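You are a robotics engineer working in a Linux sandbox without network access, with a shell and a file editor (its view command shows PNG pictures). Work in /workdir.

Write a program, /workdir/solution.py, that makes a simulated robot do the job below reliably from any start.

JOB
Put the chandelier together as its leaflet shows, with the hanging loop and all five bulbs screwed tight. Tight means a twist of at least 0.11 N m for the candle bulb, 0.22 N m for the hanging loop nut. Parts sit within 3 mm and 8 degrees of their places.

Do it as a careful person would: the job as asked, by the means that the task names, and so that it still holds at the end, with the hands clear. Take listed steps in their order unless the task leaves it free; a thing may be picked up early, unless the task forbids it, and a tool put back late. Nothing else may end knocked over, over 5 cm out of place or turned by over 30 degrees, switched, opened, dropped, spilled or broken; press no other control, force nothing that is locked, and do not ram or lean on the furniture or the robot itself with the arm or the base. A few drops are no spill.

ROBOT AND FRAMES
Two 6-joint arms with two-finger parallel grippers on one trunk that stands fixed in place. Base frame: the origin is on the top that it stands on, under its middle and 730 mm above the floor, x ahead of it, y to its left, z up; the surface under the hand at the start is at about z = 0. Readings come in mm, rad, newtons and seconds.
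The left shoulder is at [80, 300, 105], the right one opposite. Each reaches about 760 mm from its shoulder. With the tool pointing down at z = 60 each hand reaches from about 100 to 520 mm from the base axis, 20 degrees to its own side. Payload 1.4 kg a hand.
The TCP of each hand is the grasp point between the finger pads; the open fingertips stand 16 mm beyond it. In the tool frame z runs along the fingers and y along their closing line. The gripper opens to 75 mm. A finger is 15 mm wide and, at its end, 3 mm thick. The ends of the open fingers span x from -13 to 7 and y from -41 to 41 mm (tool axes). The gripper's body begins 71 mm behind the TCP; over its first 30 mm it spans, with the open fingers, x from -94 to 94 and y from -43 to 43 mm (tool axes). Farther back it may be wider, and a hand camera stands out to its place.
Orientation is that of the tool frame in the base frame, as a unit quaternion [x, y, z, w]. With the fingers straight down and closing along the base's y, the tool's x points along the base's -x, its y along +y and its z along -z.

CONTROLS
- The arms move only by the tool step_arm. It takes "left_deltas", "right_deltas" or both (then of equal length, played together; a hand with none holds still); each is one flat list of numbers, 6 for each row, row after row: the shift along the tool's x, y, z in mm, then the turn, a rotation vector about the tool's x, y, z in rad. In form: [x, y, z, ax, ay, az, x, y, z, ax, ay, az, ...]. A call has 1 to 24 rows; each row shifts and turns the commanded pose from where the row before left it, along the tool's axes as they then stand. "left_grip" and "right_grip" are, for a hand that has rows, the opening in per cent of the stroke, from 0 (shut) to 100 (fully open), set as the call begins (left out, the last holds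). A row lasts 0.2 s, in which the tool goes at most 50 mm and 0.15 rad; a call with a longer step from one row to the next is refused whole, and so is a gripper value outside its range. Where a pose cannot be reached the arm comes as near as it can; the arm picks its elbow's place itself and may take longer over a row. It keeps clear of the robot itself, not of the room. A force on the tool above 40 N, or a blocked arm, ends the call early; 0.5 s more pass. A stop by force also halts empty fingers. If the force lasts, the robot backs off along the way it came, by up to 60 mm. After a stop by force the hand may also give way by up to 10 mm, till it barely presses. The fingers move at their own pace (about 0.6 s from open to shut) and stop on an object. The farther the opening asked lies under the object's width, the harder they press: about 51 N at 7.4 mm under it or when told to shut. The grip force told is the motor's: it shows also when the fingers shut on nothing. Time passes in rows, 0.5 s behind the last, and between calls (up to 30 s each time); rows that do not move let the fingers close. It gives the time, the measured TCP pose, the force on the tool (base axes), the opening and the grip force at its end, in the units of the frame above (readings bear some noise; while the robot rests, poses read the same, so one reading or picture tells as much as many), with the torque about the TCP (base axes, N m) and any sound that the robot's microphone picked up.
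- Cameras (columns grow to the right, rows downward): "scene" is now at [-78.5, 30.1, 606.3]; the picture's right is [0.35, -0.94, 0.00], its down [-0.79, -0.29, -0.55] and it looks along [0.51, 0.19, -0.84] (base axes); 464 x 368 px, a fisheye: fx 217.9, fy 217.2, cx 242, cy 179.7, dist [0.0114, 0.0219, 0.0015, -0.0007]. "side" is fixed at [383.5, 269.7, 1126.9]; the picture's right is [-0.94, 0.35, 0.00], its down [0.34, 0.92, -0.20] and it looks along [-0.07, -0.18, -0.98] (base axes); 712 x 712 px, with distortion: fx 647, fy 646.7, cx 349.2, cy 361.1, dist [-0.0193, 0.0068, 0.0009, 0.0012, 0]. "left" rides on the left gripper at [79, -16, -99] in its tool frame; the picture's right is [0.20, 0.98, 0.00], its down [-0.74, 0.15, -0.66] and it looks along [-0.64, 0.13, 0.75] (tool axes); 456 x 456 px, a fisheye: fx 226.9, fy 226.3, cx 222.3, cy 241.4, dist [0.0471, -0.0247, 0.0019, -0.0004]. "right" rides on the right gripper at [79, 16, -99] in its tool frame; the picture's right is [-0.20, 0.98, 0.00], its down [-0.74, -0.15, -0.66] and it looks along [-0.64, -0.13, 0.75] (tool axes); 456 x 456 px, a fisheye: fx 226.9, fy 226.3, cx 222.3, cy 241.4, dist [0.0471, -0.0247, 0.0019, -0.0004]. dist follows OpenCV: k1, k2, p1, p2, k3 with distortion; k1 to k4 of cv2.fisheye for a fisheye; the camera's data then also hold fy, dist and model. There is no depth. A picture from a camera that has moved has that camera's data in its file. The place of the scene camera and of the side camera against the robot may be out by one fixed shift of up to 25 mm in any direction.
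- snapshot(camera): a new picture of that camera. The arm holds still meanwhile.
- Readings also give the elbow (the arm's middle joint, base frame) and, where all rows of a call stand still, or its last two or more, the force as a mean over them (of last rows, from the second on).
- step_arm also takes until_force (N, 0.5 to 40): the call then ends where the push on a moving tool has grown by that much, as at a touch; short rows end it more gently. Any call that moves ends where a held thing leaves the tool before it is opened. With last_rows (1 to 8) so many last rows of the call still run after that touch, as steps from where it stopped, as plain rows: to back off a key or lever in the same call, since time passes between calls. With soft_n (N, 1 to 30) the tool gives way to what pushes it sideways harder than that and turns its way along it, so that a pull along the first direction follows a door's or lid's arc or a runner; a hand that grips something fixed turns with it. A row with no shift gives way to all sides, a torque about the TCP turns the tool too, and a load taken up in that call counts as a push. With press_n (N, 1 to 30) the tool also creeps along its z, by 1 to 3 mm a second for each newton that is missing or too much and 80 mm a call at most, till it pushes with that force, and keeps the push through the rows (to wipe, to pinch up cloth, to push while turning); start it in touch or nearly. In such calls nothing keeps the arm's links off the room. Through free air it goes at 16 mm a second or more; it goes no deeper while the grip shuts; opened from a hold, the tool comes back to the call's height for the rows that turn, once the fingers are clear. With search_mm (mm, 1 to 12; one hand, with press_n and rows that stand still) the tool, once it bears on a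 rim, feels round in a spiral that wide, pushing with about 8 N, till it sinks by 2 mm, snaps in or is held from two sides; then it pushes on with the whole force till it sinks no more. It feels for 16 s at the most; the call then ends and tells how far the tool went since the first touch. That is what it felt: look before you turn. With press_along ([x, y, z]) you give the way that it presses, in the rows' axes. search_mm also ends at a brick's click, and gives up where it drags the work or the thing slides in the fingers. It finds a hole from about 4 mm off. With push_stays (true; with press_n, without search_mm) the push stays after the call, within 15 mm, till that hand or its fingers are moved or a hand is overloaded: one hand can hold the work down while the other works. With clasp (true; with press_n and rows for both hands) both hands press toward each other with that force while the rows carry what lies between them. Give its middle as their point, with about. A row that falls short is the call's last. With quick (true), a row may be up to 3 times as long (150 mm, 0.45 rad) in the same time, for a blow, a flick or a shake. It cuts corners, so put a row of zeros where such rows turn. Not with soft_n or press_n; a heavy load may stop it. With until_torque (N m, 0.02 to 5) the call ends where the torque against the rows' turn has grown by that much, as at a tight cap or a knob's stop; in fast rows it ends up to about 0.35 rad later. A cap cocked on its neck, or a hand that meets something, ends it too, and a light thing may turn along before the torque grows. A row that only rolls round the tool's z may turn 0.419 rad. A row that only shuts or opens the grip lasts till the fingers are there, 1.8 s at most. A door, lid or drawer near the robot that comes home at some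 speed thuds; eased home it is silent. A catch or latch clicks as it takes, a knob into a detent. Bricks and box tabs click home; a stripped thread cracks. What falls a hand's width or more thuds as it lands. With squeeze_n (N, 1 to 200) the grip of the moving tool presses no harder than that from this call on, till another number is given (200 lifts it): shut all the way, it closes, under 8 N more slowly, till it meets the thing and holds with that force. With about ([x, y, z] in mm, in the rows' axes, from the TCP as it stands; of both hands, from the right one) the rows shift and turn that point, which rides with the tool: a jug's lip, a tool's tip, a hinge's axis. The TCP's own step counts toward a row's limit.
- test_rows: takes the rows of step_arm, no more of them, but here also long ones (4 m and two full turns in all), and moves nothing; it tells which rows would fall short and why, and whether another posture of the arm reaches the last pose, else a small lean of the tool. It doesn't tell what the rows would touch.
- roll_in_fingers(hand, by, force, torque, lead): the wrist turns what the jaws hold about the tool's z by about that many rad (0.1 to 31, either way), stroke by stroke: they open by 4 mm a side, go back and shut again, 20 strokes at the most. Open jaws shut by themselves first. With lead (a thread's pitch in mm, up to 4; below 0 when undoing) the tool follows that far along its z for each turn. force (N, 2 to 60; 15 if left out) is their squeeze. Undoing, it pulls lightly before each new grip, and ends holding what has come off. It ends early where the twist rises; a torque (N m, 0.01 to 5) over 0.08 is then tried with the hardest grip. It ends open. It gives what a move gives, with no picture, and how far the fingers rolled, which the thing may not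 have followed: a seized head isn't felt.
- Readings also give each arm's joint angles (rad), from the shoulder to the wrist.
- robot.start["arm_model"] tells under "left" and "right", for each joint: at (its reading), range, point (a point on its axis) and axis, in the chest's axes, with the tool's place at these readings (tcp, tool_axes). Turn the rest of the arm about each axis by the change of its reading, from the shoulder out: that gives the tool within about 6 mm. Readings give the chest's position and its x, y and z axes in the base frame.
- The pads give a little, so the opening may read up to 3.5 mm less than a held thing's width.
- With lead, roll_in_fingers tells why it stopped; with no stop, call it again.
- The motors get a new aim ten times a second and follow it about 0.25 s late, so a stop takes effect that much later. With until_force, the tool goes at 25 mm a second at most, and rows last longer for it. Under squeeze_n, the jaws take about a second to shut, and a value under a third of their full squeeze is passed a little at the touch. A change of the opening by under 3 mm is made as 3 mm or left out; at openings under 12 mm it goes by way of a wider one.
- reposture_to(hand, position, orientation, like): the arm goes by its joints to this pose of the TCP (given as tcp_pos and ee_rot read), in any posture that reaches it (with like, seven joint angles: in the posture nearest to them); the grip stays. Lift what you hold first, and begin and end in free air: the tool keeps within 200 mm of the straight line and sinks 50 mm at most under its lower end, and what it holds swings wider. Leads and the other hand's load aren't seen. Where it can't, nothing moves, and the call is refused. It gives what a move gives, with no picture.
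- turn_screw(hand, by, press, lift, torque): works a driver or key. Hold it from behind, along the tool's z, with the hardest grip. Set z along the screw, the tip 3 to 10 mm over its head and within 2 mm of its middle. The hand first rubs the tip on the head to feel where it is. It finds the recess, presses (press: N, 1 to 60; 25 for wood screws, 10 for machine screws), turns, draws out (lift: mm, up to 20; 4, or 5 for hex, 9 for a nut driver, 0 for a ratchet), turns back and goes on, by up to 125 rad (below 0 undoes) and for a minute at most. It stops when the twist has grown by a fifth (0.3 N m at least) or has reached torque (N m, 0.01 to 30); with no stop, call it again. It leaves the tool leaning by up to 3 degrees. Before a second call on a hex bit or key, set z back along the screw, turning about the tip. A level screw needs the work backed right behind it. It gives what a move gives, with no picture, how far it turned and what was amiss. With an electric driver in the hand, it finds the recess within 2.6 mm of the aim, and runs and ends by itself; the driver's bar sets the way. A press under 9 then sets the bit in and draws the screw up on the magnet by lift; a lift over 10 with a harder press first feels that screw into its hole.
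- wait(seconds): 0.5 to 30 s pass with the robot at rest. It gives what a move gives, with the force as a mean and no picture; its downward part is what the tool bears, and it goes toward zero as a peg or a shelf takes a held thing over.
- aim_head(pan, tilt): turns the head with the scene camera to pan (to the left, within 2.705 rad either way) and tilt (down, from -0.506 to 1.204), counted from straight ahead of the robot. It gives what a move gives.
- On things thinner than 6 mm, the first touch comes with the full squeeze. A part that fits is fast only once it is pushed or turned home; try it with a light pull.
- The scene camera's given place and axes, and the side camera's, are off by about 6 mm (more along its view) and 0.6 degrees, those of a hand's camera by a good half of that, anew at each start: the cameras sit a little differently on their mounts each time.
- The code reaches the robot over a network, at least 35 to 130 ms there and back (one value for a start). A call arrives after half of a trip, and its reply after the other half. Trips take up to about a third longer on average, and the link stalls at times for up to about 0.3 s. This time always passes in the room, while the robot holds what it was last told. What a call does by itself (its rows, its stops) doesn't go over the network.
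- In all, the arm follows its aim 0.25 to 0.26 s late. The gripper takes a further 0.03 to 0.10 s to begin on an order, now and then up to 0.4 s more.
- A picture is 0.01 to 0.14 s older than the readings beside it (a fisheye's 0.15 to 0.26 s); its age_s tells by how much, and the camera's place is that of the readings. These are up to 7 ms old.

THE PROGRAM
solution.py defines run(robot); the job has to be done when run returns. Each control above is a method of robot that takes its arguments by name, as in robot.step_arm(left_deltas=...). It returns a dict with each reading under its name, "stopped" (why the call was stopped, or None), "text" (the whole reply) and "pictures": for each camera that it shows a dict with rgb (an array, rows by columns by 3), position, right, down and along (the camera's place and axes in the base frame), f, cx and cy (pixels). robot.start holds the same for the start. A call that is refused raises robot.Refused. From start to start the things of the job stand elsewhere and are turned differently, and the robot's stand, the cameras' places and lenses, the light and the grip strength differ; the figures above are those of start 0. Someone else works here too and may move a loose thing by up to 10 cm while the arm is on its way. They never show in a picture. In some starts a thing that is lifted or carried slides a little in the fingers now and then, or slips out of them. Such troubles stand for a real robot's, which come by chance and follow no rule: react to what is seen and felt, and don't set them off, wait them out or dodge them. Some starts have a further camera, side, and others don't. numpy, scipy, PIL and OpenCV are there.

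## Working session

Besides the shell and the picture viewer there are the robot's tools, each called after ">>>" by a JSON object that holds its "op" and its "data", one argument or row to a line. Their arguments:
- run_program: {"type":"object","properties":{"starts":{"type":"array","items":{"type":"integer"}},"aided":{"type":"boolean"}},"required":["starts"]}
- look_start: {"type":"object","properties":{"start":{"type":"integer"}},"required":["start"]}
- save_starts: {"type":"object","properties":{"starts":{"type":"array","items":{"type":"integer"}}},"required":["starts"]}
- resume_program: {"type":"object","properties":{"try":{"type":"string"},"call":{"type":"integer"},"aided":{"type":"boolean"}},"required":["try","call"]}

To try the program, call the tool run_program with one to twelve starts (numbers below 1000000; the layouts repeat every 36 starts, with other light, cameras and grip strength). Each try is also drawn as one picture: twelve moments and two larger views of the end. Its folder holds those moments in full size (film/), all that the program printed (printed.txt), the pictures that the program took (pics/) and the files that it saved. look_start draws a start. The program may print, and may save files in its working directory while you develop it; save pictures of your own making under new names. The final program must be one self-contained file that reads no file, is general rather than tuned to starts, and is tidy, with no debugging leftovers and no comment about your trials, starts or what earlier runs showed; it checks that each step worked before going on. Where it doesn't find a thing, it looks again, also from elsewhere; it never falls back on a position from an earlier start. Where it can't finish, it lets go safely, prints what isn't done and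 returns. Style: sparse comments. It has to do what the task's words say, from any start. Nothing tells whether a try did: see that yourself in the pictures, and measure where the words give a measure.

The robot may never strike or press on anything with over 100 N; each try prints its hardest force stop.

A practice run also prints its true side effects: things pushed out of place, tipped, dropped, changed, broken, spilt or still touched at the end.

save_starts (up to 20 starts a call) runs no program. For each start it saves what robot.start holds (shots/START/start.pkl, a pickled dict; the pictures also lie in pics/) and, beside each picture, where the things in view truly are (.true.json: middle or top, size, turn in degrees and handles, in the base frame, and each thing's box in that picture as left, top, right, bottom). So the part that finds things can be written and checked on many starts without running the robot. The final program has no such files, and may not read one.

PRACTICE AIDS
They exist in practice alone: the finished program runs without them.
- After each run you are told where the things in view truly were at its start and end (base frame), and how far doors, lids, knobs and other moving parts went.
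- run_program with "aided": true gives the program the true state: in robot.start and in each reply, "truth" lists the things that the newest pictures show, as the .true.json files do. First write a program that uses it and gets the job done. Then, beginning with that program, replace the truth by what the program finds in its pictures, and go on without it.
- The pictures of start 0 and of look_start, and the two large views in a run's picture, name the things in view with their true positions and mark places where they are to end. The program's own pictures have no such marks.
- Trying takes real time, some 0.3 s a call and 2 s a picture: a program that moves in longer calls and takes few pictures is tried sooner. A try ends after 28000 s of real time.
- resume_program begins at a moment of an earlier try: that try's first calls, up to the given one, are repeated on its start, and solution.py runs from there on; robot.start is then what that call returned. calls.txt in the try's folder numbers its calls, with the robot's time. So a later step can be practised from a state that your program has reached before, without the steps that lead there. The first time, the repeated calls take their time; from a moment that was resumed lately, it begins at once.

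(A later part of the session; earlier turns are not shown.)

```bash
cd /workdir && cat src/h_plan.py src/i_bench.py
```

```text
# ---------------------------------------------------------------- choosing grips

# Per kind: the heights at which the pads may close on it, its width there, and the squeeze.
HOLDS = {"foot": ([7], 54, 18), "vase": ([15], 43.8, 15), "ball": ([17], 38.4, 15), "neck": ([6.5], 32, 15),
         "loop": ([RING_HEIGHT], 37.2, 20), "cup": ([9.5], 52, 10), "sleeve": ([12, 28, 44], 25, 9),
         "bulb": ([43], 35, 18)}
PADS = [((-4, 0, 2), 0), ((-1.5, 0, 8), 0.3), ((2, 0, 12.5), 0.9)]
TILTS = np.radians(np.arange(-120, 121, 7.5))
HEADING_STEP = np.pi / 18
HEADINGS = turn(2, np.arange(36) * HEADING_STEP)
SCREWED = ("loop", "bulb")


class Grips:
    """The ways to hold a kind of part, as tool poses in the part's frame before it is turned about its axis."""

    def __init__(self, kind):
        heights, self.width, self.squeeze = HOLDS[kind]
        ways = list(itertools.product(heights, PADS, TILTS))
        self.poses = np.array([tool_pose((0, 0, h), 0, tilt) @ shift(-np.array(pad)) for h, (pad, _), tilt in ways])
        self.costs = np.array([cost for _, (_, cost), _ in ways])
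        self.openings = [min(self.width + extra, STROKE) for extra in (16, 8)]
        self.sides = np.arange(36) % 18 == 9 if kind == "loop" else np.ones(36, bool)


GRIPS = {kind: Grips(kind) for kind in SHAPES}


def effort(arm, tools, things, opening, wanted=True):
    """The cost of each tool pose: infinite if out of reach or blocked, nought if there is room to spare."""
    qs, room = arm.joints(tools)
    ok = (room > 0.04) & (tools[..., 2, 3] > 5) & wanted
    cost = np.full(room.shape, np.inf)
    gap = arm.clearance(qs[ok], things, opening)
    cramped = np.maximum(7 - gap, 0) ** 2 / 8
    strained = np.maximum(0.22 - room[ok], 0) ** 2 * 100 + qs[ok][:, 4:] ** 2 @ [0.15, 0.06]
    cost[ok] = np.where(gap > 0.8, cramped + strained, np.inf)
    return cost


def flips(part):
    """The poses that a part may be taken to have."""
    if part.kind not in ("sleeve", "ball"):
        return [part.pose]
    middle = shift(part.shape.centre)
    return [part.pose, part.pose @ middle @ FLIP @ inverse(middle)]


class Seat:
    """Where a part goes: its pose when home, and how far above that it first meets the frame."""

    def __init__(self, kind, frame, x, y, z, mouth):
        self.kind, self.frame, self.local, self.depth = kind, frame, shift(x, y, z), mouth - z

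    def pose(self, height=0.0):
        return self.frame.pose @ self.local @ shift(0, 0, height)

    @property
    def mouth(self):
        return self.pose(self.depth)


HOVER = 9.0


def swing_counts(free):
    """For each heading, how many steps the tool can turn clockwise from it."""
    count, run = np.zeros(free.shape, int), free
    for k in range(1, 22):
        run = run & np.roll(free, k, -1)
        count += run
    return count


def seat_efforts(arm, seat, holds, things):
    """For each hold and heading: the cost of putting the part on, and the height at which to let go."""
    opening = GRIPS[seat.kind].openings[-1]
    turned = HEADINGS @ holds[:, None]
    cost = effort(arm, seat.pose(seat.depth + HOVER) @ turned, things, opening)
    if seat.kind in SCREWED:
        lower = effort(arm, seat.pose(seat.depth - 3) @ turned, things, opening, cost < np.inf)
        swing = swing_counts(lower < 4)
        short = np.where(swing >= 3, np.maximum(10 - swing, 0) ** 2 / 10, np.inf)
        return np.maximum(cost, lower) + short, np.full(cost.shape, seat.depth - 3)
    best, release = np.full(cost.shape, np.inf), np.zeros(cost.shape)
    for height in np.linspace(seat.depth - 12, 0, int(seat.depth / 12) + 1):
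        cost = np.maximum(cost, effort(arm, seat.pose(height) @ turned, things, opening, cost < best))
        total = cost + (height / 25) ** 2
        release[total < best] = height
        best = np.minimum(best, total)
    return best, release


def pick_efforts(arm, kind, pose, things, wanted):
    """For each grip and side: the cost of taking the part so, and the opening to come with."""
    grips = GRIPS[kind]
    tools = pose @ HEADINGS @ grips.poses[:, None]
    wanted = wanted[:, None] & grips.sides
    costs = np.array([effort(arm, tools, things, opening, wanted) for opening in grips.openings])
    return costs.min(0) + grips.costs[:, None], np.array(grips.openings)[costs.argmin(0)]


def way_out(arm, tool, things, opening, cargo=(), lengths=(6, 14, 26, 42)):
    """The direction in which the tool best leaves this pose, and the room on that way."""
    back = -tool[:3, 2]
    ways = np.vstack([UP, unit(UP + back), back, *(unit(HEADINGS[::3, :3, 0] + UP * rise) for rise in (1.7, 0.35))])
    qs, room = arm.joints(shift(ways[:, None] * np.array(lengths)[:, None]) @ tool)
    gap = arm.clearance(qs, things, opening, cargo).reshape(room.shape)
    gap = np.where(room > 0.02, np.minimum(gap, 5), -9).min(1)
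    best = (gap - 0.02 * np.arange(len(ways))).argmax()
    return ways[best], gap[best]


class Pick:
    """A way to take up a part that is taken to have this pose."""

    def __init__(self, cost, arm, part, pose, hold, opening):
        self.cost, self.arm, self.part, self.pose, self.hold, self.opening = cost, arm, part, pose, hold, opening

    def find_ways(self, things):
        """Works out the ways in and out; tells whether there are any."""
        tool, kind = self.pose @ self.hold, self.part.kind
        self.way_in, room_in = way_out(self.arm, tool, things, self.opening)
        others = [t for t in things if t is not self.part]
        self.way_up, room_up = way_out(self.arm, tool, others, GRIPS[kind].width, apply(inverse(self.hold), SKINS[kind]))
        return room_in > 0.3 and room_up > -1


def best_pick(arm, part, things, onward):
    """The cheapest pick, given the onward cost of each grip; None if there is none."""
    options = []
    for pose in flips(part):
        cost, opening = pick_efforts(arm, part.kind, pose, things, onward < np.inf)
        cost += onward[:, None]
        for g, side in zip(*np.unravel_index(np.argsort(cost, None)[:12], cost.shape)):
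            if cost[g, side] < np.inf:
                hold = HEADINGS[side] @ GRIPS[part.kind].poses[g]
                options.append(Pick(cost[g, side], arm, part, pose, hold, opening[g, side]))
    return next((p for p in sorted(options, key=lambda p: p.cost) if p.find_ways(things)), None)


def vantage(arm, target, across, things):
    """A tool pose from which the camera sees the target well, looking along the level direction across."""
    bearing, far, rise, aside, tilt = np.array(list(itertools.product(
        np.arange(24) * np.pi / 12, (170, 230, 300), (0.15, 0.5), (-0.6, 0, 0.6), (0.25, 0.55, 0.85)))).T
    eyes = target + far[:, None] * unit(np.stack([-np.cos(bearing), -np.sin(bearing), rise], 1))
    tools = tool_pose(eyes, bearing + aside, tilt) @ shift(-arm.mount[:3, 3])
    tools = np.concatenate([arm.tool[None], tools])
    qs, room = arm.joints(tools)
    cameras = tools @ arm.mount
    sight = target - cameras[:, :3, 3]
    cost = norm(sight, axis=1) / (abs(unit(sight) @ across) + 0.01) + 25 * abs(qs - arm.posture).max(1)
    cost[0] *= 0.8
    ok = np.flatnonzero((room > 0.06) & (angle_between(sight, cameras[:, :3, 2]) < 0.8))
    ok = ok[arm.clearance(qs[ok], things, STROKE) > 18]
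    probes = target + np.array([(0, 0, -22), (0, 0, -8), (0, 0, 6), (0, 0, 20)]) + 10 * np.cross(UP, across) * [[1], [-1], [1], [-1]]
    best = (np.inf, None)
    for k in ok[np.argsort(cost[ok])]:
        if cost[k] > best[0]:
            break
        eye = cameras[k, :3, 3]
        near = probes + 32 * unit(eye - probes)
        hidden = np.any([t.hides(near, eye, -2) for t in things + hand_things(tools[k], STROKE)], 0)
        best = min(best, (cost[k] * (1 + 2 * hidden.mean()), k), key=lambda b: b[0])
    return None if best[1] is None else tools[best[1]]


# ---------------------------------------------------------------- looking round

# Survey poses: reach from the shoulder, bearing toward the middle, height, tilt, roll and turn of the lean.
HIGH_VIEWS = [(230, 45, 290, 42, 0, 0), (330, 15, 300, 50, 0, 30), (330, 15, 300, 50, 75, 0), (330, 50, 310, 50, -50, -25)]
LOW_VIEWS = [(200, 60, 175, 12, 0, 0), (200, 20, 170, 5, 0, 0), (200, -20, 170, 5, 0, 0), (200, -55, 170, 5, 0, 0),
             (350, -20, 180, 18, 0, 0), (350, 10, 200, 25, 0, 0), (400, -10, 200, 30, 86, 0), (280, 10, 200, 20, -86, 0)]
PARKED = (220, -15, 280, 42, 0, 0)


def survey_pose(side, reach, bearing, height, tilt, roll, lean):
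    bearing, roll, lean = -SIDES[side] * np.radians([bearing, roll, lean])
    point = shoulder(side) * [1, 1, 0] + [reach * np.cos(bearing), reach * np.sin(bearing), height]
    return tool_pose(point, bearing + lean, np.radians(tilt), roll)


class Bench:
    """What the robot knows of the work top, and how it looks and gets about there."""

    def __init__(self, robot):
        self.arms = {side: Arm(robot, side) for side in SIDES}
        self.est = Estimate(self.arms)
        self.frame, self.board = self.est.frame, self.est.board
        self.loose, self.furniture = [], []
        for side in SIDES:
            view = View(robot.start["pictures"][side])
            self.tint(self.arms[side], view)
            self.est.find_mount(side, view)
        self.robot_things = [Thing(MAST, EYE, margin=8)] + [
            Thing(STAND, shift(shoulder(side) * [1, 1, 0]), margin=3) for side in SIDES]

    def other(self, arm):
        return self.arms["left" if arm.side == "right" else "right"]

    def things(self, arm=None, without=None):
        """All that an arm has to keep clear of."""
        out = self.robot_things + self.furniture + self.loose + list(self.est.mounted)
        if self.frame in self.est.landmarks:
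            out.append(self.frame)
        if self.board in self.est.landmarks:
            out += [Thing(shape, self.board.pose @ T, margin=0.0 if k else -1.5) for k, (shape, T, _) in enumerate(BOARD.members)]
        if arm:
            out += self.other(arm).body(margin=22)
        return [t for t in out if t is not without]

    def cargo(self, arm):
        part = self.est.part
        return apply(inverse(arm.tool) @ part.pose, SKINS[part.kind][::2]) if self.est.holder == arm.side else ()

    def go(self, arm, tool, opening=None):
        """Takes the tool to a pose round all that is in the way."""
        goal, room = arm.joints(tool)
        if room < 0:
            raise Stuck("out of reach")
        self.make_room(arm, goal)
        route = arm.route(goal, self.things(arm), self.cargo(arm), opening)
        if route is None and self.park(self.other(arm)):
            route = arm.route(goal, self.things(arm), self.cargo(arm), opening)
        if route is None:
            raise Stuck("no free way")
        options = {} if opening is None else {arm.side + "_grip": 100 * opening / STROKE}
        if not arm.move(route, 30 if self.est.holder == arm.side else 42, **options):
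            raise Stuck("the arm was stopped")
        self.est.set()

    def make_room(self, arm, postures, margin=25):
        if arm.clearance(postures, self.other(arm).body(), table=False).min() < margin:
            self.park(self.other(arm))

    def park(self, arm):
        """Tells whether the arm moved."""
        goal = arm.joints(survey_pose(arm.side, *PARKED))[0]
        route = abs(goal - arm.posture).max() > 0.15 and arm.route(goal, self.things(arm), self.cargo(arm))
        return bool(route) and arm.move(route)

    def snap(self, arm):
        view = arm.snap()
        view.other_arm = self.other(arm).body()
        self.est.travel(arm.side)
        self.est.pose_view(view)
        self.tint(arm, view)
        return view

    @staticmethod
    def tint(arm, view):
        """Gives a view its camera's colour of the work top."""
        if len(arm.woods) < 12 and (wood := view.wood_colour()) is not None:
            arm.woods.append(wood)
        view.wood = np.median(arm.woods, 0) if arm.woods else USUAL_WOOD

    def track(self, view):
        """Takes in a picture. Tells whether it shows the followed part where it was thought to be."""
        est, others = self.est, self.loose + self.furniture

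        def lacks(fit, shape, least, points):
            share, count = fit.support(shape)
            return share < least and count > points

        fit = est.trial(view, others)
        if lacks(fit, FRAME, 0.42, 100) or lacks(fit, BOARD, 0.2, 150):
            before = est.x.copy(), est.cov.copy()
            for remedy in range(3):
                est.doubt_arm(view.side, 5 * (remedy == 0))
                est.doubt(self.frame, 10 * (remedy == 1))
                if remedy == 2:
                    self.seek_frame(view)
                again = est.trial(view, others)
                note("retry", remedy, fit.support(FRAME), again.support(FRAME), fit.support(BOARD), again.support(BOARD))
                if again.support(FRAME)[0] > 0.45 or again.support()[0] > fit.support()[0] + 0.15:
                    fit = again
                    break
            else:
                est.cov = before[1]
                est.set(before[0])
                est.pose_view(view)
                return False
        seen = est.part is not None and not lacks(fit, est.part.shape, 0.3, -1)
        if est.part and lacks(fit, est.part.shape, 0.3, 25):
            before = est.cov.copy()
            est.doubt_part(5, 0.25)
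            again = est.trial(view, others)
            note("retry part", fit.support(est.part.shape), again.support(est.part.shape))
            seen = not lacks(again, est.part.shape, 0.33, 25)
            if not seen:
                record(self, view, again)
                est.cov = before
                return False
            fit = again
        est.accept(view, fit)
        record(self, view, fit)
        return seen

    def look(self, arm):
        return self.track(self.snap(arm))

    def seek_frame(self, view):
        plan = Plan([view], np.array([18.0, 45, 75, 110, 140]))
        spots = plan_points(0)
        allowed = (spots[..., 0] > 170) & (spots[..., 0] < 620) & (abs(spots[..., 1]) < 380)
        place = plan.best_place(FRAME, [BRONZE, BLACK], BOARD_TOP, np.arange(18) * np.pi / 45, allowed, (8, 20))
        if self.frame in self.est.landmarks:
            known = self.est.x[Estimate.PLACES["frame"]][2]
            place[2] = known + wrap((place[2] - known) * 5) / 5
        self.est.put(self.frame, place, 20)

    def survey_views(self, poses):
        for arm in self.arms.values():
            for pose in poses:
                tool = survey_pose(arm.side, *pose)
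                q, room = arm.joints(tool)
                if room > 0.01 and arm.clearance(q, self.things(arm), STROKE)[0] > 20:
                    self.go(arm, tool, STROKE)
                    yield self.snap(arm)
            self.park(arm)

    def recall(self, views):
        """Goes through earlier pictures again."""
        now = {side: (arm.q, arm.strain, arm.opening) for side, arm in self.arms.items()}
        for view in views:
            arm = self.arms[view.side]
            arm.q, arm.strain, arm.opening = view.state
            view.wood = np.median(arm.woods, 0)
            self.est.travel(view.side)
            self.track(view)
        for side, arm in self.arms.items():
            arm.q, arm.strain, arm.opening = now[side]
            self.est.travel(side)

    def survey(self):
        """Calibrates the arms on the frame and the board, and finds the parts."""
        for arm in self.arms.values():
            raised = arm.joints(shift(0, 0, 25) @ arm.tool)[0]
            arm.move([raised, arm.joints(survey_pose(arm.side, *PARKED))[0]])
        views = []
        for view in itertools.chain(self.survey_views(HIGH_VIEWS), self.survey_views(LOW_VIEWS)):
            if not views:
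                self.seek_frame(view)
            self.track(view)
            views.append(view)
        self.furniture = [find_leaflet(views, [self.frame])]
        self.furniture[0].margin = 10
        plan = Plan(views, np.array([24.0]), [self.frame])
        near = norm(plan_points(0) - self.frame.pose[:3, 3], axis=-1) < 200
        self.est.put(self.board, plan.best_place(BOARD, [PINE], BOARD_TOP, np.linspace(-0.3, 0.3, 31), near), 4)
        self.recall(views)
        self.loose = find_parts(views, self.board, COUNTS, [self.frame, *self.furniture])
        return views
```

```bash
cd /workdir && cat src/j_job.py dev/hooks.py dev/mk.sh dev/r_col.py dev/sol.py dev/rep.py dev/show.py dev/t34.py dev/t35.py dev/fake.py dev/replay.py
```

```text
# ---------------------------------------------------------------- the job

STANDOFF = 42.0
FINE = np.array([0.35, 0.35, 1.0, 0.012, 0.012, 0.1])
COARSE = np.array([0.7, 0.7, 0.7, 0.03, 0.03, 0.03])


class Job(Bench):

    def slide(self, arm, tool, speed=15.0, free=True):
        """Takes the tool straight to a pose."""
        line = arm.line(tool)
        self.make_room(arm, line, 2)
        if not arm.move(line, speed, free):
            raise Stuck("the arm was stopped")
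        self.est.set()

    def settle(self, part):
        """Stands a part exactly upright on the top under it if it nearly is. Tells whether it was."""
        points = apply(part.pose, SKINS[part.kind])
        over = on_board(self.board, points)
        ground = BOARD_TOP * over.any()
        if part.kind == "cup" and abs(points[:, 2].min() - ground - 8) < 3:
            ground += 8
        if abs(part.axis[2]) < 0.994 or over.any() != over.all() or abs(points[:, 2].min() - ground) > 4:
            return False
        axis = UP * np.sign(part.axis[2])
        part.pose = moved(part, part.pose, np.r_[0, 0, 0, np.cross(part.axis, axis)])
        part.pose = shift(0, 0, ground - apply(part.pose, SKINS[part.kind])[:, 2].min()) @ part.pose
        return True

    def take(self, pick):
        """Picks a part up."""
        arm, part, est, grips = pick.arm, pick.part, self.est, GRIPS[pick.part.kind]
        part.pose = pick.pose
        est.follow(None)
        self.go(arm, shift(STANDOFF * pick.way_in) @ pick.pose @ pick.hold, pick.opening)
        est.follow(part, None, *(((2.5, 2.5, 0.5), 0.01) if self.settle(part) else (2.5, 0.1)))
        for distance in (14, 0):
            if not self.look(arm):
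                raise Missing(part)
            note("take", distance, offset(pick.pose, part.pose))
            pick.pose = part.pose
            if distance and not pick.find_ways(self.things()):
                raise Stuck("no room to grip")
            self.slide(arm, shift(distance * pick.way_in) @ part.pose @ pick.hold)
        for _ in range(4):
            self.look(arm)
            error = offset(arm.tool, part.pose @ pick.hold)
            note("grasp error", error)
            if norm(error / COARSE) < 2.2 or not arm.adjust(arm.tool[:3, 3], error, COARSE):
                break
        arm.set_grip(0, grips.squeeze)
        note("width", arm.opening, grips.width)
        if abs(arm.opening - grips.width + 1) > 4:
            self.let_go(arm, pick.opening)
            raise Missing(part)
        self.loose.remove(part)
        part.pose = shift(-arm.tool[:3, 1] * apply(inverse(arm.tool) @ part.pose, part.shape.centre)[1]) @ part.pose
        est.follow(part, arm.side, 1.0, 0.06)
        self.slide(arm, shift(STANDOFF * pick.way_up) @ arm.tool)
        self.check_hold(arm)
        note("in hand", untwist(inverse(pick.hold) @ inverse(part.pose) @ arm.tool))

    def check_hold(self, arm):
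        part = self.est.part
        if arm.opening < GRIPS[part.kind].width - 8 or not self.look(arm):
            raise Missing(part)

    def let_go(self, arm, opening):
        """Opens the fingers and draws them back."""
        arm.set_grip(opening)
        way, _ = way_out(arm, arm.tool, self.things(), opening)
        self.slide(arm, shift(STANDOFF * way) @ arm.tool, 20)

    def watch(self, arm, target, tools):
        """Posts the other camera where it sees what this arm's own can't. Gives the arms that then see the target."""
        other = self.other(arm)
        sight = target - (tools[0] @ arm.mount)[:3, 3]
        things = self.things() + [t for q in arm.joints(np.array(tools))[0] for t in arm.body(q, 8)]
        tool = vantage(other, target, unit(np.cross(UP, sight)), things + arm.body(margin=8))
        if tool is None:
            self.park(other)
            return [arm]
        if norm(offset(other.tool, tool)) > 1:
            self.go(other, tool, STROKE)
        note("watch", norm(target - (tool @ other.mount)[:3, 3]))
        return [other, arm]

    def misfit(self, goal):
        """The shift and turn that bring the held part's foot to a pose, apart from a turn about its axis."""
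        part = self.est.part
        return np.r_[goal[:3, 3] - part.pose[:3, 3], np.cross(part.axis, goal[:3, 2]) * [1, 1, 0]]

    def tool_for(self, arm, goal):
        part = self.est.part
        return nudged(part.pose, self.misfit(goal)) @ inverse(part.pose) @ arm.tool

    def enter(self, arm, eyes, seat):
        """Lines the held part up with the mouth of its seat and lets it in."""
        est, pressed = self.est, False
        for _ in range(24):
            seen = [self.look(eye) for eye in eyes]
            if not any(seen) or arm.opening < GRIPS[seat.kind].width - 8:
                raise Missing(est.part)
            error = self.misfit(seat.mouth)
            height, aside, lean = -error[2], norm(error[:2]), norm(error[3:])
            note("enter", error[:3], error[3:5] * 1000, seen, est.x[72:75])
            if height < -2.5 and aside < 2.5:
                return
            if pressed or height < 0.5:
                want = 3.0
            elif height < 5 and aside < 0.6 and lean < 0.035:
                want = -6.0
            else:
                want = np.clip(height, 2.0, 3.0) if height < 12 else 7.0
            pressed = want < 0
            if pressed or height > 12:
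                self.slide(arm, self.tool_for(arm, seat.pose(seat.depth + want)), 8 if pressed else 15, not pressed)
            elif not arm.adjust(est.part.pose[:3, 3], self.misfit(seat.pose(seat.depth + want)), FINE, height > 1.5):
                pressed = True
                self.slide(arm, self.tool_for(arm, seat.pose(seat.depth - 6)), 8, False)
            est.doubt_part(*((0.5, 0.03) if pressed else (0.05, 0.002)))
            est.doubt(self.frame, 0.5 if pressed else 0.02)
        raise Stuck("it doesn't go in")

    def put_on(self, arm, seat):
        """Carries the held part to its seat and lowers it; gives the arms that watch."""
        est, part = self.est, self.est.part
        hold = inverse(part.pose) @ arm.tool
        cost, release = seat_efforts(arm, seat, hold[None], self.things())
        k = cost[0].argmin()
        if cost[0, k] == np.inf:
            raise Stuck("held the wrong way")
        tools = [seat.pose(height) @ HEADINGS[k] @ hold for height in (seat.depth + 20, release[0, k])]
        note("put on", cost[0, k], "release", release[0, k])
        self.go(arm, tools[0])
        est.doubt_part(0.4, 0.02)
        eyes = self.watch(arm, seat.mouth[:3, 3], tools)
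        self.enter(arm, eyes, seat)
        if seat.kind in SCREWED:
            return eyes
        height = seat.depth
        while height > release[0, k] + 2:
            want = max(release[0, k], height - 45)
            self.slide(arm, self.tool_for(arm, seat.pose(want)), 10, False)
            est.doubt_part(0.5, 0.03)
            est.doubt(self.frame, 1.0)
            seen = [self.look(eye) for eye in eyes]
            error = self.misfit(seat.pose(want))
            note("lower", want, error[:3], error[3:5] * 1000, seen, est.x[72:75])
            height = want
        return eyes

    def mount(self, arm, seat):
        est, part = self.est, self.est.part
        eyes = self.put_on(arm, seat)
        est.follow(None)
        part.pose = seat.pose()
        est.mounted[part] = seat.local
        self.let_go(arm, GRIPS[seat.kind].openings[-1])
        del est.mounted[part]
        est.doubt(self.frame, 1.0)
        est.follow(part, None, 1.0, 0.03)
        seen = [self.look(eye) for eye in eyes]
        note("seated", self.misfit(seat.pose()), seen)
        est.follow(None)
        est.mounted[part] = seat.local

    def choose(self, seat):
        things, picks = self.things(), []
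        for arm in self.arms.values():
            onward = seat_efforts(arm, seat, GRIPS[seat.kind].poses, things)[0].min(1)
            picks += [best_pick(arm, part, things, onward) for part in self.loose if part.kind == seat.kind]
        return min(filter(None, picks), key=lambda p: p.cost, default=None)

    def seats(self):
        out, z = [], HUB_TOP
        for kind in ("foot", "vase", "ball", "neck", "loop"):
            out.append(Seat(kind, self.frame, 0, 0, z, STEM_TOP))
            z += SKINS[kind][:, 2].max()
        spots = [apply(turn(2, k * 0.4 * np.pi), (ARM_SPAN, 0, 0)) for k in range(5)]
        spots.sort(key=lambda p: -apply(self.frame.pose, p)[0])
        for kind, z in (("cup", COLLAR_TOP), ("sleeve", COLLAR_TOP + 2.7), ("bulb", SOCKET_TOP - 11)):
            out += [Seat(kind, self.frame, x, y, z, SOCKET_TOP) for x, y, _ in spots]
        return out
# development hooks: appended after the source
import pickle,io,time,os,sys
np.set_printoptions(precision=2,suppress=True,linewidth=170)
LOG=dict(calls=0,views=0,clock=0,t0=time.process_time())
def note(*a):
    def f(x):
        if isinstance(x,(float,np.floating)): return '%.2f'%x
        if isinstance(x,tuple): return '('+' '.join(map(f,x))+')'
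        return str(x)
    print(f"[{LOG['calls']} {LOG['clock']:.0f}s]",*map(f,a),flush=True)
def _static():
    out={}
    def add(name,s):
        out[name]=s
        if isinstance(s,Group):
            for i,(m,_,_) in enumerate(s.members): add(f'{name}.{i}',m)
    for k,v in list(globals().items()):
        if isinstance(v,(Lathe,Tube,Block,Group)) and k.isupper(): add(k,v)
    for k,v in SHAPES.items(): add('S'+k,v)
    for k,v in FINGERS.items(): add(f'F{k}',v)
    return out
STATIC=_static(); IDS={id(v):k for k,v in STATIC.items()}
class _P(pickle.Pickler):
    def persistent_id(s,o):
        if isinstance(o,Proxy): return 'robot'
        if isinstance(o,type) and globals().get(o.__name__) is o and o.__module__==Thing.__module__: return 'C:'+o.__name__
        return IDS.get(id(o))
def dump(o,path):
    with open(path,'wb') as f: _P(f).dump(o)
def undump(path,robot=None):
    class U(pickle.Unpickler):
        def persistent_load(s,k): return robot if k=='robot' else globals()[k[2:]] if k.startswith('C:') else STATIC[k]
    with open(path,'rb') as f: return U(f).load()
def slim(view):
    v=View.__new__(View); v.__dict__={k:x for k,x in view.__dict__.items() if k!='chances'}; return v
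def record(bench,view,fit):
    if not LOG.get('save'): return
    est=bench.est; LOG['views']+=1; n=LOG['calls']
    v=slim(view); v.rgb=cv2.imencode('.png',view.rgb)[1]
    sup={k:fit.support(s) for k,s in (('frame',FRAME),('board',BOARD),('part',est.part.shape if est.part else HUB))}
    with open('views.pkl','ab') as f: _P(f).dump(dict(n=n,view=v,part=est.part,frame=est.frame,mounted=list(est.mounted),loose=bench.loose,sup=sup,x=est.x))
class Proxy:
    def __init__(s,robot): s._r=robot; s.start=robot.start; s.Refused=robot.Refused
    def __getattr__(s,name):
        f=getattr(s._r,name)
        def call(**k):
            r=f(**k); LOG['calls']+=1; LOG['clock']=r.get('clock',LOG['clock'])
            if name!='snapshot':
                with open('texts.txt','a') as out: print(LOG['calls'],name,{a:b for a,b in k.items() if 'deltas' not in a},r.get('text'),file=out)
            if r.get('stopped'): note('STOPPED',name,r['stopped'])
            if 'ound' in r.get('text','') and 'sound' in r['text'].lower(): note('SOUND',r.get('sound'),[l for l in r['text'].splitlines() if 'sound' in l.lower()])
            return r
        return call
def checkpoint(job,label=''):
    for a in job.arms.values(): a.reply={k:v for k,v in a.reply.items() if k!='pictures'}
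    dump(job,f"ck_{LOG['calls']}.pkl"); note('checkpoint',label,'cpu %.0f'%(time.process_time()-LOG['t0']))
def resume(robot,run,call):
    LOG['calls']=call; return undump(f'/workdir/runs/{run}/ck_{call}.pkl',robot)
_move=Arm.move
def _traced(self,postures,speed=40.0,free=True,**o):
    p0,a0,b0=self.posture,self.aim.copy(),self.band.copy(); n=LOG['calls']; r=_move(self,postures,speed,free,**o); g=np.array(postures[-1])
    e=offset(self.base@forward(self.side,g),self.tool); f=lambda x:' '.join('%5.0f'%v for v in x*1000)
    with open('moves.txt','a') as out: print('%4d %s v%2.0f %s| q %s | go %s | miss %s | lag %s | band %s | mm %s'%(LOG['calls'],self.side[0],speed,'F' if free else 'c',' '.join('%5.2f'%v for v in g),f(g-p0),f(self.posture-g),f(self.aim-self.q),' '.join('%2.0f'%v for v in b0*1000),e[:3].round(1)),self.reply.get(self.side+'_ft_force'),file=out)
    return r
Arm.move=_traced
#!/bin/sh
# dev build: source + hooks + the given run() file
cd /workdir && cat src/*.py dev/hooks.py "$1" > solution.py && python3 -m py_compile solution.py && rm -rf __pycache__
def run(robot):
    import traceback
    robot=Proxy(robot); LOG['save']=True
    b=resume(robot,'012_start0',54)
    try:
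        for seat in b.seats()[:4]:
            p=b.choose(seat)
            note('==',seat.kind,p and (p.arm.side,p.cost))
            if p is None: break
            b.take(p); b.mount(p.arm,seat); checkpoint(b,seat.kind)
    except Stuck: traceback.print_exc(file=sys.stdout)
import glob,pickle,sys,time
sys.path.insert(0,'/workdir/dev')
_src=''.join(open(f).read() for f in sorted(glob.glob('/workdir/src/*.py')))+'\n'+open('/workdir/dev/hooks.py').read()
open('/workdir/dev/_all.py','w').write(_src)
exec(compile(_src,'/workdir/dev/_all.py','exec'))
from util import montage,bright,rundir,log
np.set_printoptions(precision=2,suppress=True,linewidth=170)
def draw(view,things,centre=None,half=None,size=450,others=(),gamma=.7,flip=True,spacing=3.0,colours=None):
    if centre is None: c=np.array([228.,228]); half=228
    else:
        c=view.project(np.asarray(centre,float)); half=half/norm(centre-view.eye)*227
    s=size/(2*half); sg=-1 if flip else 1
    M=np.array([[sg*s,0,size/2-sg*s*c[0]],[0,sg*s,size/2-sg*s*c[1]]])
    im=bright(cv2.warpAffine(view.rgb,M,(size,size),flags=cv2.INTER_CUBIC),gamma)
    for k,t in enumerate(things):
        p,n,cr,f=outline_in(view,t,others,spacing)
        for u,x in zip(view.project(p)@M[:,:2].T+M[:,2],cr):
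            cv2.circle(im,tuple(np.rint(u*8).astype(int)),8 if size>1.5*2*half else 4,(colours[k] if colours else (0,255,255) if x else (255,0,0)),-1,cv2.LINE_AA,3)
    return im
def records(run,start=None):
    out=[]
    with open(rundir(run,start)+'/views.pkl','rb') as f:
        class U(pickle.Unpickler):
            def persistent_load(s,k): return globals()[k[2:]] if k.startswith('C:') else STATIC[k]
        while True:
            try: out.append(U(f).load())
            except EOFError: return out
def opened(r):
    v=r['view']
    if v.rgb.ndim<3: v.rgb=cv2.imdecode(v.rgb,1)
    return v
from sol import *
import truth as TR
from data import frame_truth
NAMES={'brass drip cup':'cup','candle sleeve':'sleeve','brass column foot':'foot','wooden column vase':'vase','green column ball':'ball','brass column neck':'neck','candle bulb':'bulb'}
def report(start,parts,tol=6):
    for t in TR.things(start%36):
        k=NAMES.get(t['name'])
        if k is None: continue
        c=[p for p in parts if p.kind==k]
        if not c: print('   MISSING',k); continue
        p=min(c,key=lambda p:norm(p.centre-t['centre'])); e=p.centre-t['centre']; tl=np.degrees(np.arccos(p.axis[2]))
        if norm(e)>tol or min(abs(tl-t['tilt']),abs(180-tl-t['tilt']) if k in('ball','sleeve') else 99)>4: print('   off',k,e.round(1),t['centre'],round(tl),t['tilt'])
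    print('  counts',{k:n for k in COUNTS if (n:=sum(p.kind==k for p in parts))!=COUNTS[k]})
def last_ck(run,start):
    d=rundir(run,start); return undump(max(glob.glob(d+'/ck_*.pkl'),key=lambda f:int(f.split('_')[-1][:-4])))
if __name__=='__main__':
    for d in sorted(glob.glob(f'/workdir/runs/{int(sys.argv[1]):03d}_*')):
        s=int(d.split('start')[-1]); b=last_ck(sys.argv[1],s); print(s,b.est.x[72:75],frame_truth(s)); report(s,b.loose)
        print('  ',' '.join('%d:%s%.2f/%.2f'%(r['n'],r['view'].side[0],r['sup']['frame'][0],r['sup']['board'][0]) for r in records(sys.argv[1],s)))
        for c in SIDES: print('  ',c,(b.arms[c].errors[ZERO]*1000).round(),(b.arms[c].band*1000).round())
from rep import *
# show.py run start first last [half]
run,start,a,b=map(int,sys.argv[1:5]); half=float(sys.argv[5]) if len(sys.argv)>5 else 70
R=[r for r in records(run,start) if a<=r['n']<=b]; ims=[]; lab=[]
for r in R:
    v=opened(r); p=r['part']; th=[r['frame']]+[p]*bool(p); o=th+r['mounted']+r['loose']
    ims.append(draw(v,th,p.centre if p and half else None,half,size=320,others=o,spacing=4)); lab.append('%d %s f%.2f p%.2f'%(r['n'],v.side[0],r['sup']['frame'][0],r['sup']['part'][0]))
montage(ims,min(5,len(ims)),'a',labels=lab)
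from replay import *
def job_of(b):
    j=Job.__new__(Job); j.__dict__=b.__dict__; return j
def theta(hold): return np.degrees(np.arctan2(hold[2,0],-hold[2,2]))
if __name__=='__main__':
  for start in map(int,sys.argv[2:]):
    b=job_of(replayed(int(sys.argv[1]),start)[0])
    for seat in b.seats():
        t=time.time(); p=b.choose(seat)
        if p is None: print(seat.kind,'NONE',time.time()-t); part=next(x for x in b.loose if x.kind==seat.kind)
        else:
            c,r=seat_efforts(p.arm,seat,p.hold[None],b.things()); k=c[0].argmin(); part=p.part
            tools=[seat.pose(h)@HEADINGS[k]@p.hold for h in (seat.depth+20,r[0,k])]; t1=time.time()-t
            o=b.other(p.arm); tg=seat.mouth[:3,3]; ac=unit(np.cross(UP,tg-(tools[0]@p.arm.mount)[:3,3]))
            v=vantage(o,tg,ac,b.things()+[x for q in p.arm.joints(np.array(tools))[0] for x in p.arm.body(q,8)])
            s=None if v is None else tg-(v@o.mount)[:3,3]
            print(seat.kind,p.arm.side,'cost %.1f seat %.1f release %.0f theta %.0f'%(p.cost,c[0,k],r[0,k],theta(p.hold)),p.arm.joints(tools[0])[0],'open',p.opening,None if v is None else '%.0f %.2f'%(norm(s),abs(unit(s)@ac)),'%.1f %.1f'%(t1,time.time()-t-t1))
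        b.loose.remove(part); b.est.mounted[part]=seat.local; b.est.set()
from t34 import *
import os
def cached(run,start):
    f=f'/tmp/b_{run}_{start}.pkl'
    if not os.path.exists(f):
        b=replayed(run,start)[0]; b.__dict__.pop('survey_views')
        for a in b.arms.values(): a.__dict__.pop('move'); a.robot=None; a.reply={}
        dump(b,f)
    return job_of(undump(f))
if __name__=='__main__':
  for start,kinds in ((0,('neck','loop')),(1,('loop',))):
    b=cached(11,start)
    for seat in b.seats()[:5]:
        part=next(x for x in b.loose if x.kind==seat.kind)
        if seat.kind in kinds:
            print(start,seat.kind,part.centre,part.axis,part.pose[:3,0],[(t.kind,round(float(t.distance(apply(part.pose,SKINS[part.kind])).min()),1)) for t in b.things(without=part) if t.distance(apply(part.pose,SKINS[part.kind])).min()<30])
            G=GRIPS[seat.kind]; print('  tilts',np.degrees(TILTS).round().astype(int).tolist())
            for arm in b.arms.values():
                on=seat_efforts(arm,seat,G.poses,b.things())[0].min(1).reshape(-1,len(TILTS)); pk=pick_efforts(arm,seat.kind,part.pose,b.things(),np.ones(len(G.poses),bool))[0].min(1).reshape(-1,len(TILTS))
                f=lambda r:' '.join('  .' if x==np.inf else '%3.0f'%x for x in r)
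                print('  ',arm.side); [print('    seat',f(r)) for r in on]; [print('    pick',f(r)) for r in pk]
        b.loose.remove(part); b.est.mounted[part]=seat.local; b.est.set()
# replays nothing: a kinematic stand-in to shake out errors before a real try
from sol import *
import kin
class Fake:
    class Refused(Exception): pass
    def __init__(s,start):
        s.start=pickle.load(open(f'/workdir/shots/{start}/start.pkl','rb')); s.T={c:forward(c,kin.joints(c,s.start)) for c in SIDES}; s.w={c:75. for c in SIDES}; s.t=0
    def reply(s):
        r=dict(stopped=None,clock=s.t,text='')
        for c in SIDES:
            q=solve_joints(c,s.T[c])[0]*([-1,1,1,1,1,1] if c=='left' else [1,1,1,1,-1,-1])+np.r_[0,0,1,1,1,0]*np.pi/2
            r[c+'_joint angles']=np.insert(q,2,0); r[c+'_gripper_width']=s.w[c]
        return r
    def step_arm(s,**k):
        for c in SIDES:
            rows=np.reshape(k.get(c+'_deltas',[]),(-1,6)); assert len(rows)<=24
            for r in rows:
                assert norm(r[:3])<=50 and norm(r[3:])<=.15,r
                s.T[c]=s.T[c]@twist(r); s.t+=.2
        s.t+=.6; return s.reply()
if __name__=='__main__':
    f=Fake(0); b=Bench(f); b.snap=lambda arm:arm.side
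    for arm in b.arms.values(): arm.move([arm.joints(shift(0,0,25)@arm.tool)[0],arm.joints(survey_pose(arm.side,*PARKED))[0]])
    t=time.time(); print(list(b.survey_views(HIGH_VIEWS))); b.est.put(b.frame,[385,90,0],1); print(list(b.survey_views(LOW_VIEWS)),f.t,time.time()-t)
from rep import *
from fake import Fake
import copy
def survey_records(run,start):
    R=records(run,start); n=R[-1]['n']; 
    return [r for r in R if r['n']==n] if sum(r['n']==n for r in R)>5 else R
def bench_for(run,start):
    return Bench(Fake(start))
def feed(b,R):
    for r in R:
        v=copy.copy(opened(r)); arm=b.arms[v.side]; arm.q,arm.strain,arm.opening=v.state
        b.est.travel(v.side); b.est.pose_view(v)
        if len(arm.woods)<12 and (w:=v.wood_colour()) is not None: arm.woods.append(w)
        v.wood=np.median(arm.woods,0) if arm.woods else USUAL_WOOD
        yield v
def show_errors(arm):
    print((arm.errors.reshape(6,6)*np.array([[1e3]*6]*3+[[1,1,1,1e3,1e3,1e3]]*2+[[1e3]*6])).round(0).tolist())
def replayed(run,start,verbose=False):
    b=bench_for(run,start); V=[]
    def views():
        for v in feed(b,survey_records(run,start)):
            T0=v.pose.copy(); yield v
            if verbose: print(v.side,v.state[0],(offset(T0,v.pose)*[1,1,1,1e3,1e3,1e3]).round(),(b.arms[v.side].errors[LOCAL]*1e3).round())
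    it=views(); b.survey_views=lambda poses:it
    for a in b.arms.values(): a.move=lambda *x,**k:True
    return b,b.survey()
if __name__=='__main__':
    run=int(sys.argv[1])
    for start in map(int,sys.argv[2:]):
        t=time.time(); b,V=replayed(run,start,True); print(b.est.x[72:75],frame_truth(start),time.time()-t); report(start,b.loose,8)
        for c in SIDES: show_errors(b.arms[c])
```

```bash
cd /workdir; ls runs | tail -30; cat runs/013_start0/printed.txt | tail -60
```

```text
002_start1
004_start0
005_start0
006_start0
006_start36
007_start0
008_start0
008_start1
008_start14
008_start2
008_start22
008_start7
009_start0
009_start36
010_start0
011_start0
011_start1
012_start0
012_start2
013_start0
014_start0
015_start0
[54 0s] == foot (right 4.64)
[56 99s] take 14 [ 0.6   1.04  0.22  0.   -0.02  0.  ]
[58 101s] take 0 [-0.13 -0.1   0.12 -0.    0.   -0.  ]
[60 103s] grasp error [ 0.3   2.21  0.33  0.02  0.   -0.01]
[62 104s] grasp error [ 0.11  2.19  0.23  0.02  0.   -0.01]
[64 105s] grasp error [ 0.75  2.08  0.44  0.01  0.   -0.  ]
[66 107s] grasp error [ 0.63  2.15  0.44  0.01  0.   -0.  ]
[68 110s] width 52.00 54
[70 112s] in hand [-1.28 -0.06  1.46 -0.01 -0.02  0.03]
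[70 112s] put on 2.84 release 35.40
[72 120s] watch 170.00
[73 120s] retry part (0.29 75) (0.31 76)
[74 120s] enter [ -0.13   3.77 -29.31] [-35.04   7.88] [False, True] [381.23  94.16   0.01]
[77 124s] enter [-2.5   3.35 -5.57] [ 0.2  -1.14] [True, True] [381.25  94.15   0.01]
[80 126s] enter [ 1.34  0.06 -5.38] [-4.93 -2.82] [True, True] [381.26  94.15   0.01]
[83 127s] enter [ 0.94  0.16 -5.63] [-1.52  6.06] [True, True] [381.27  94.15   0.01]
[86 129s] enter [-0.04 -0.31 -3.68] [ 2.41 12.12] [True, True] [381.28  94.15   0.01]
[89 131s] enter [-0.44  0.21  8.32] [ 16.27 -15.97] [True, True] [381.52  94.02   0.01]
[92 134s] lower 85.00 [-0.17  0.36  9.3 ] [ 27.58 -24.8 ] [True, True] [381.51  94.06   0.01]
[95 137s] lower 40.00 [-0.67 -0.18  6.63] [-10.04  -8.16] [True, True] [381.45  94.11   0.01]
[98 139s] lower 35.40 [-0.15  0.75 -0.73] [ 4.08 -6.44] [True, True] [381.65  94.15   0.01]
[102 143s] seated [ 0.26 -0.12  0.54  0.   -0.    0.  ] [True, True]
[102 143s] checkpoint foot cpu 11
[102 143s] == vase (right 1.95)
[105 150s] take 14 [-0.28 -0.66  0.1  -0.01 -0.   -0.  ]
[107 152s] take 0 [-0.12  0.21  0.14  0.    0.    0.  ]
[109 154s] retry part (0.29 106) (0.29 106)
[109 154s] grasp error [-1.28 -0.49  0.74 -0.    0.01  0.  ]
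[111 155s] retry part (0.11 106) (0.14 101)
[111 155s] grasp error [ 4.89  1.67  1.23  0.01 -0.02  0.01]
[113 157s] retry part (0.26 107) (0.26 107)
[113 157s] grasp error [ 1.25  2.32  0.04  0.02 -0.    0.  ]
[115 158s] grasp error [-1.47  0.33  0.39  0.02  0.01  0.  ]
[117 161s] width 41.40 43.80
[119 163s] retry part (0.17 96) (0.20 106)
Traceback (most recent call last):
  File "solution.py", line 1942, in run
    b.take(p); b.mount(p.arm,seat); checkpoint(b,seat.kind)
    ~~~~~~^^^
  File "solution.py", line 1743, in take
    self.check_hold(arm)
    ~~~~~~~~~~~~~~~^^^^^
  File "solution.py", line 1749, in check_hold
    raise Missing(part)
<run_path>.Missing: lost sight of a vase
```

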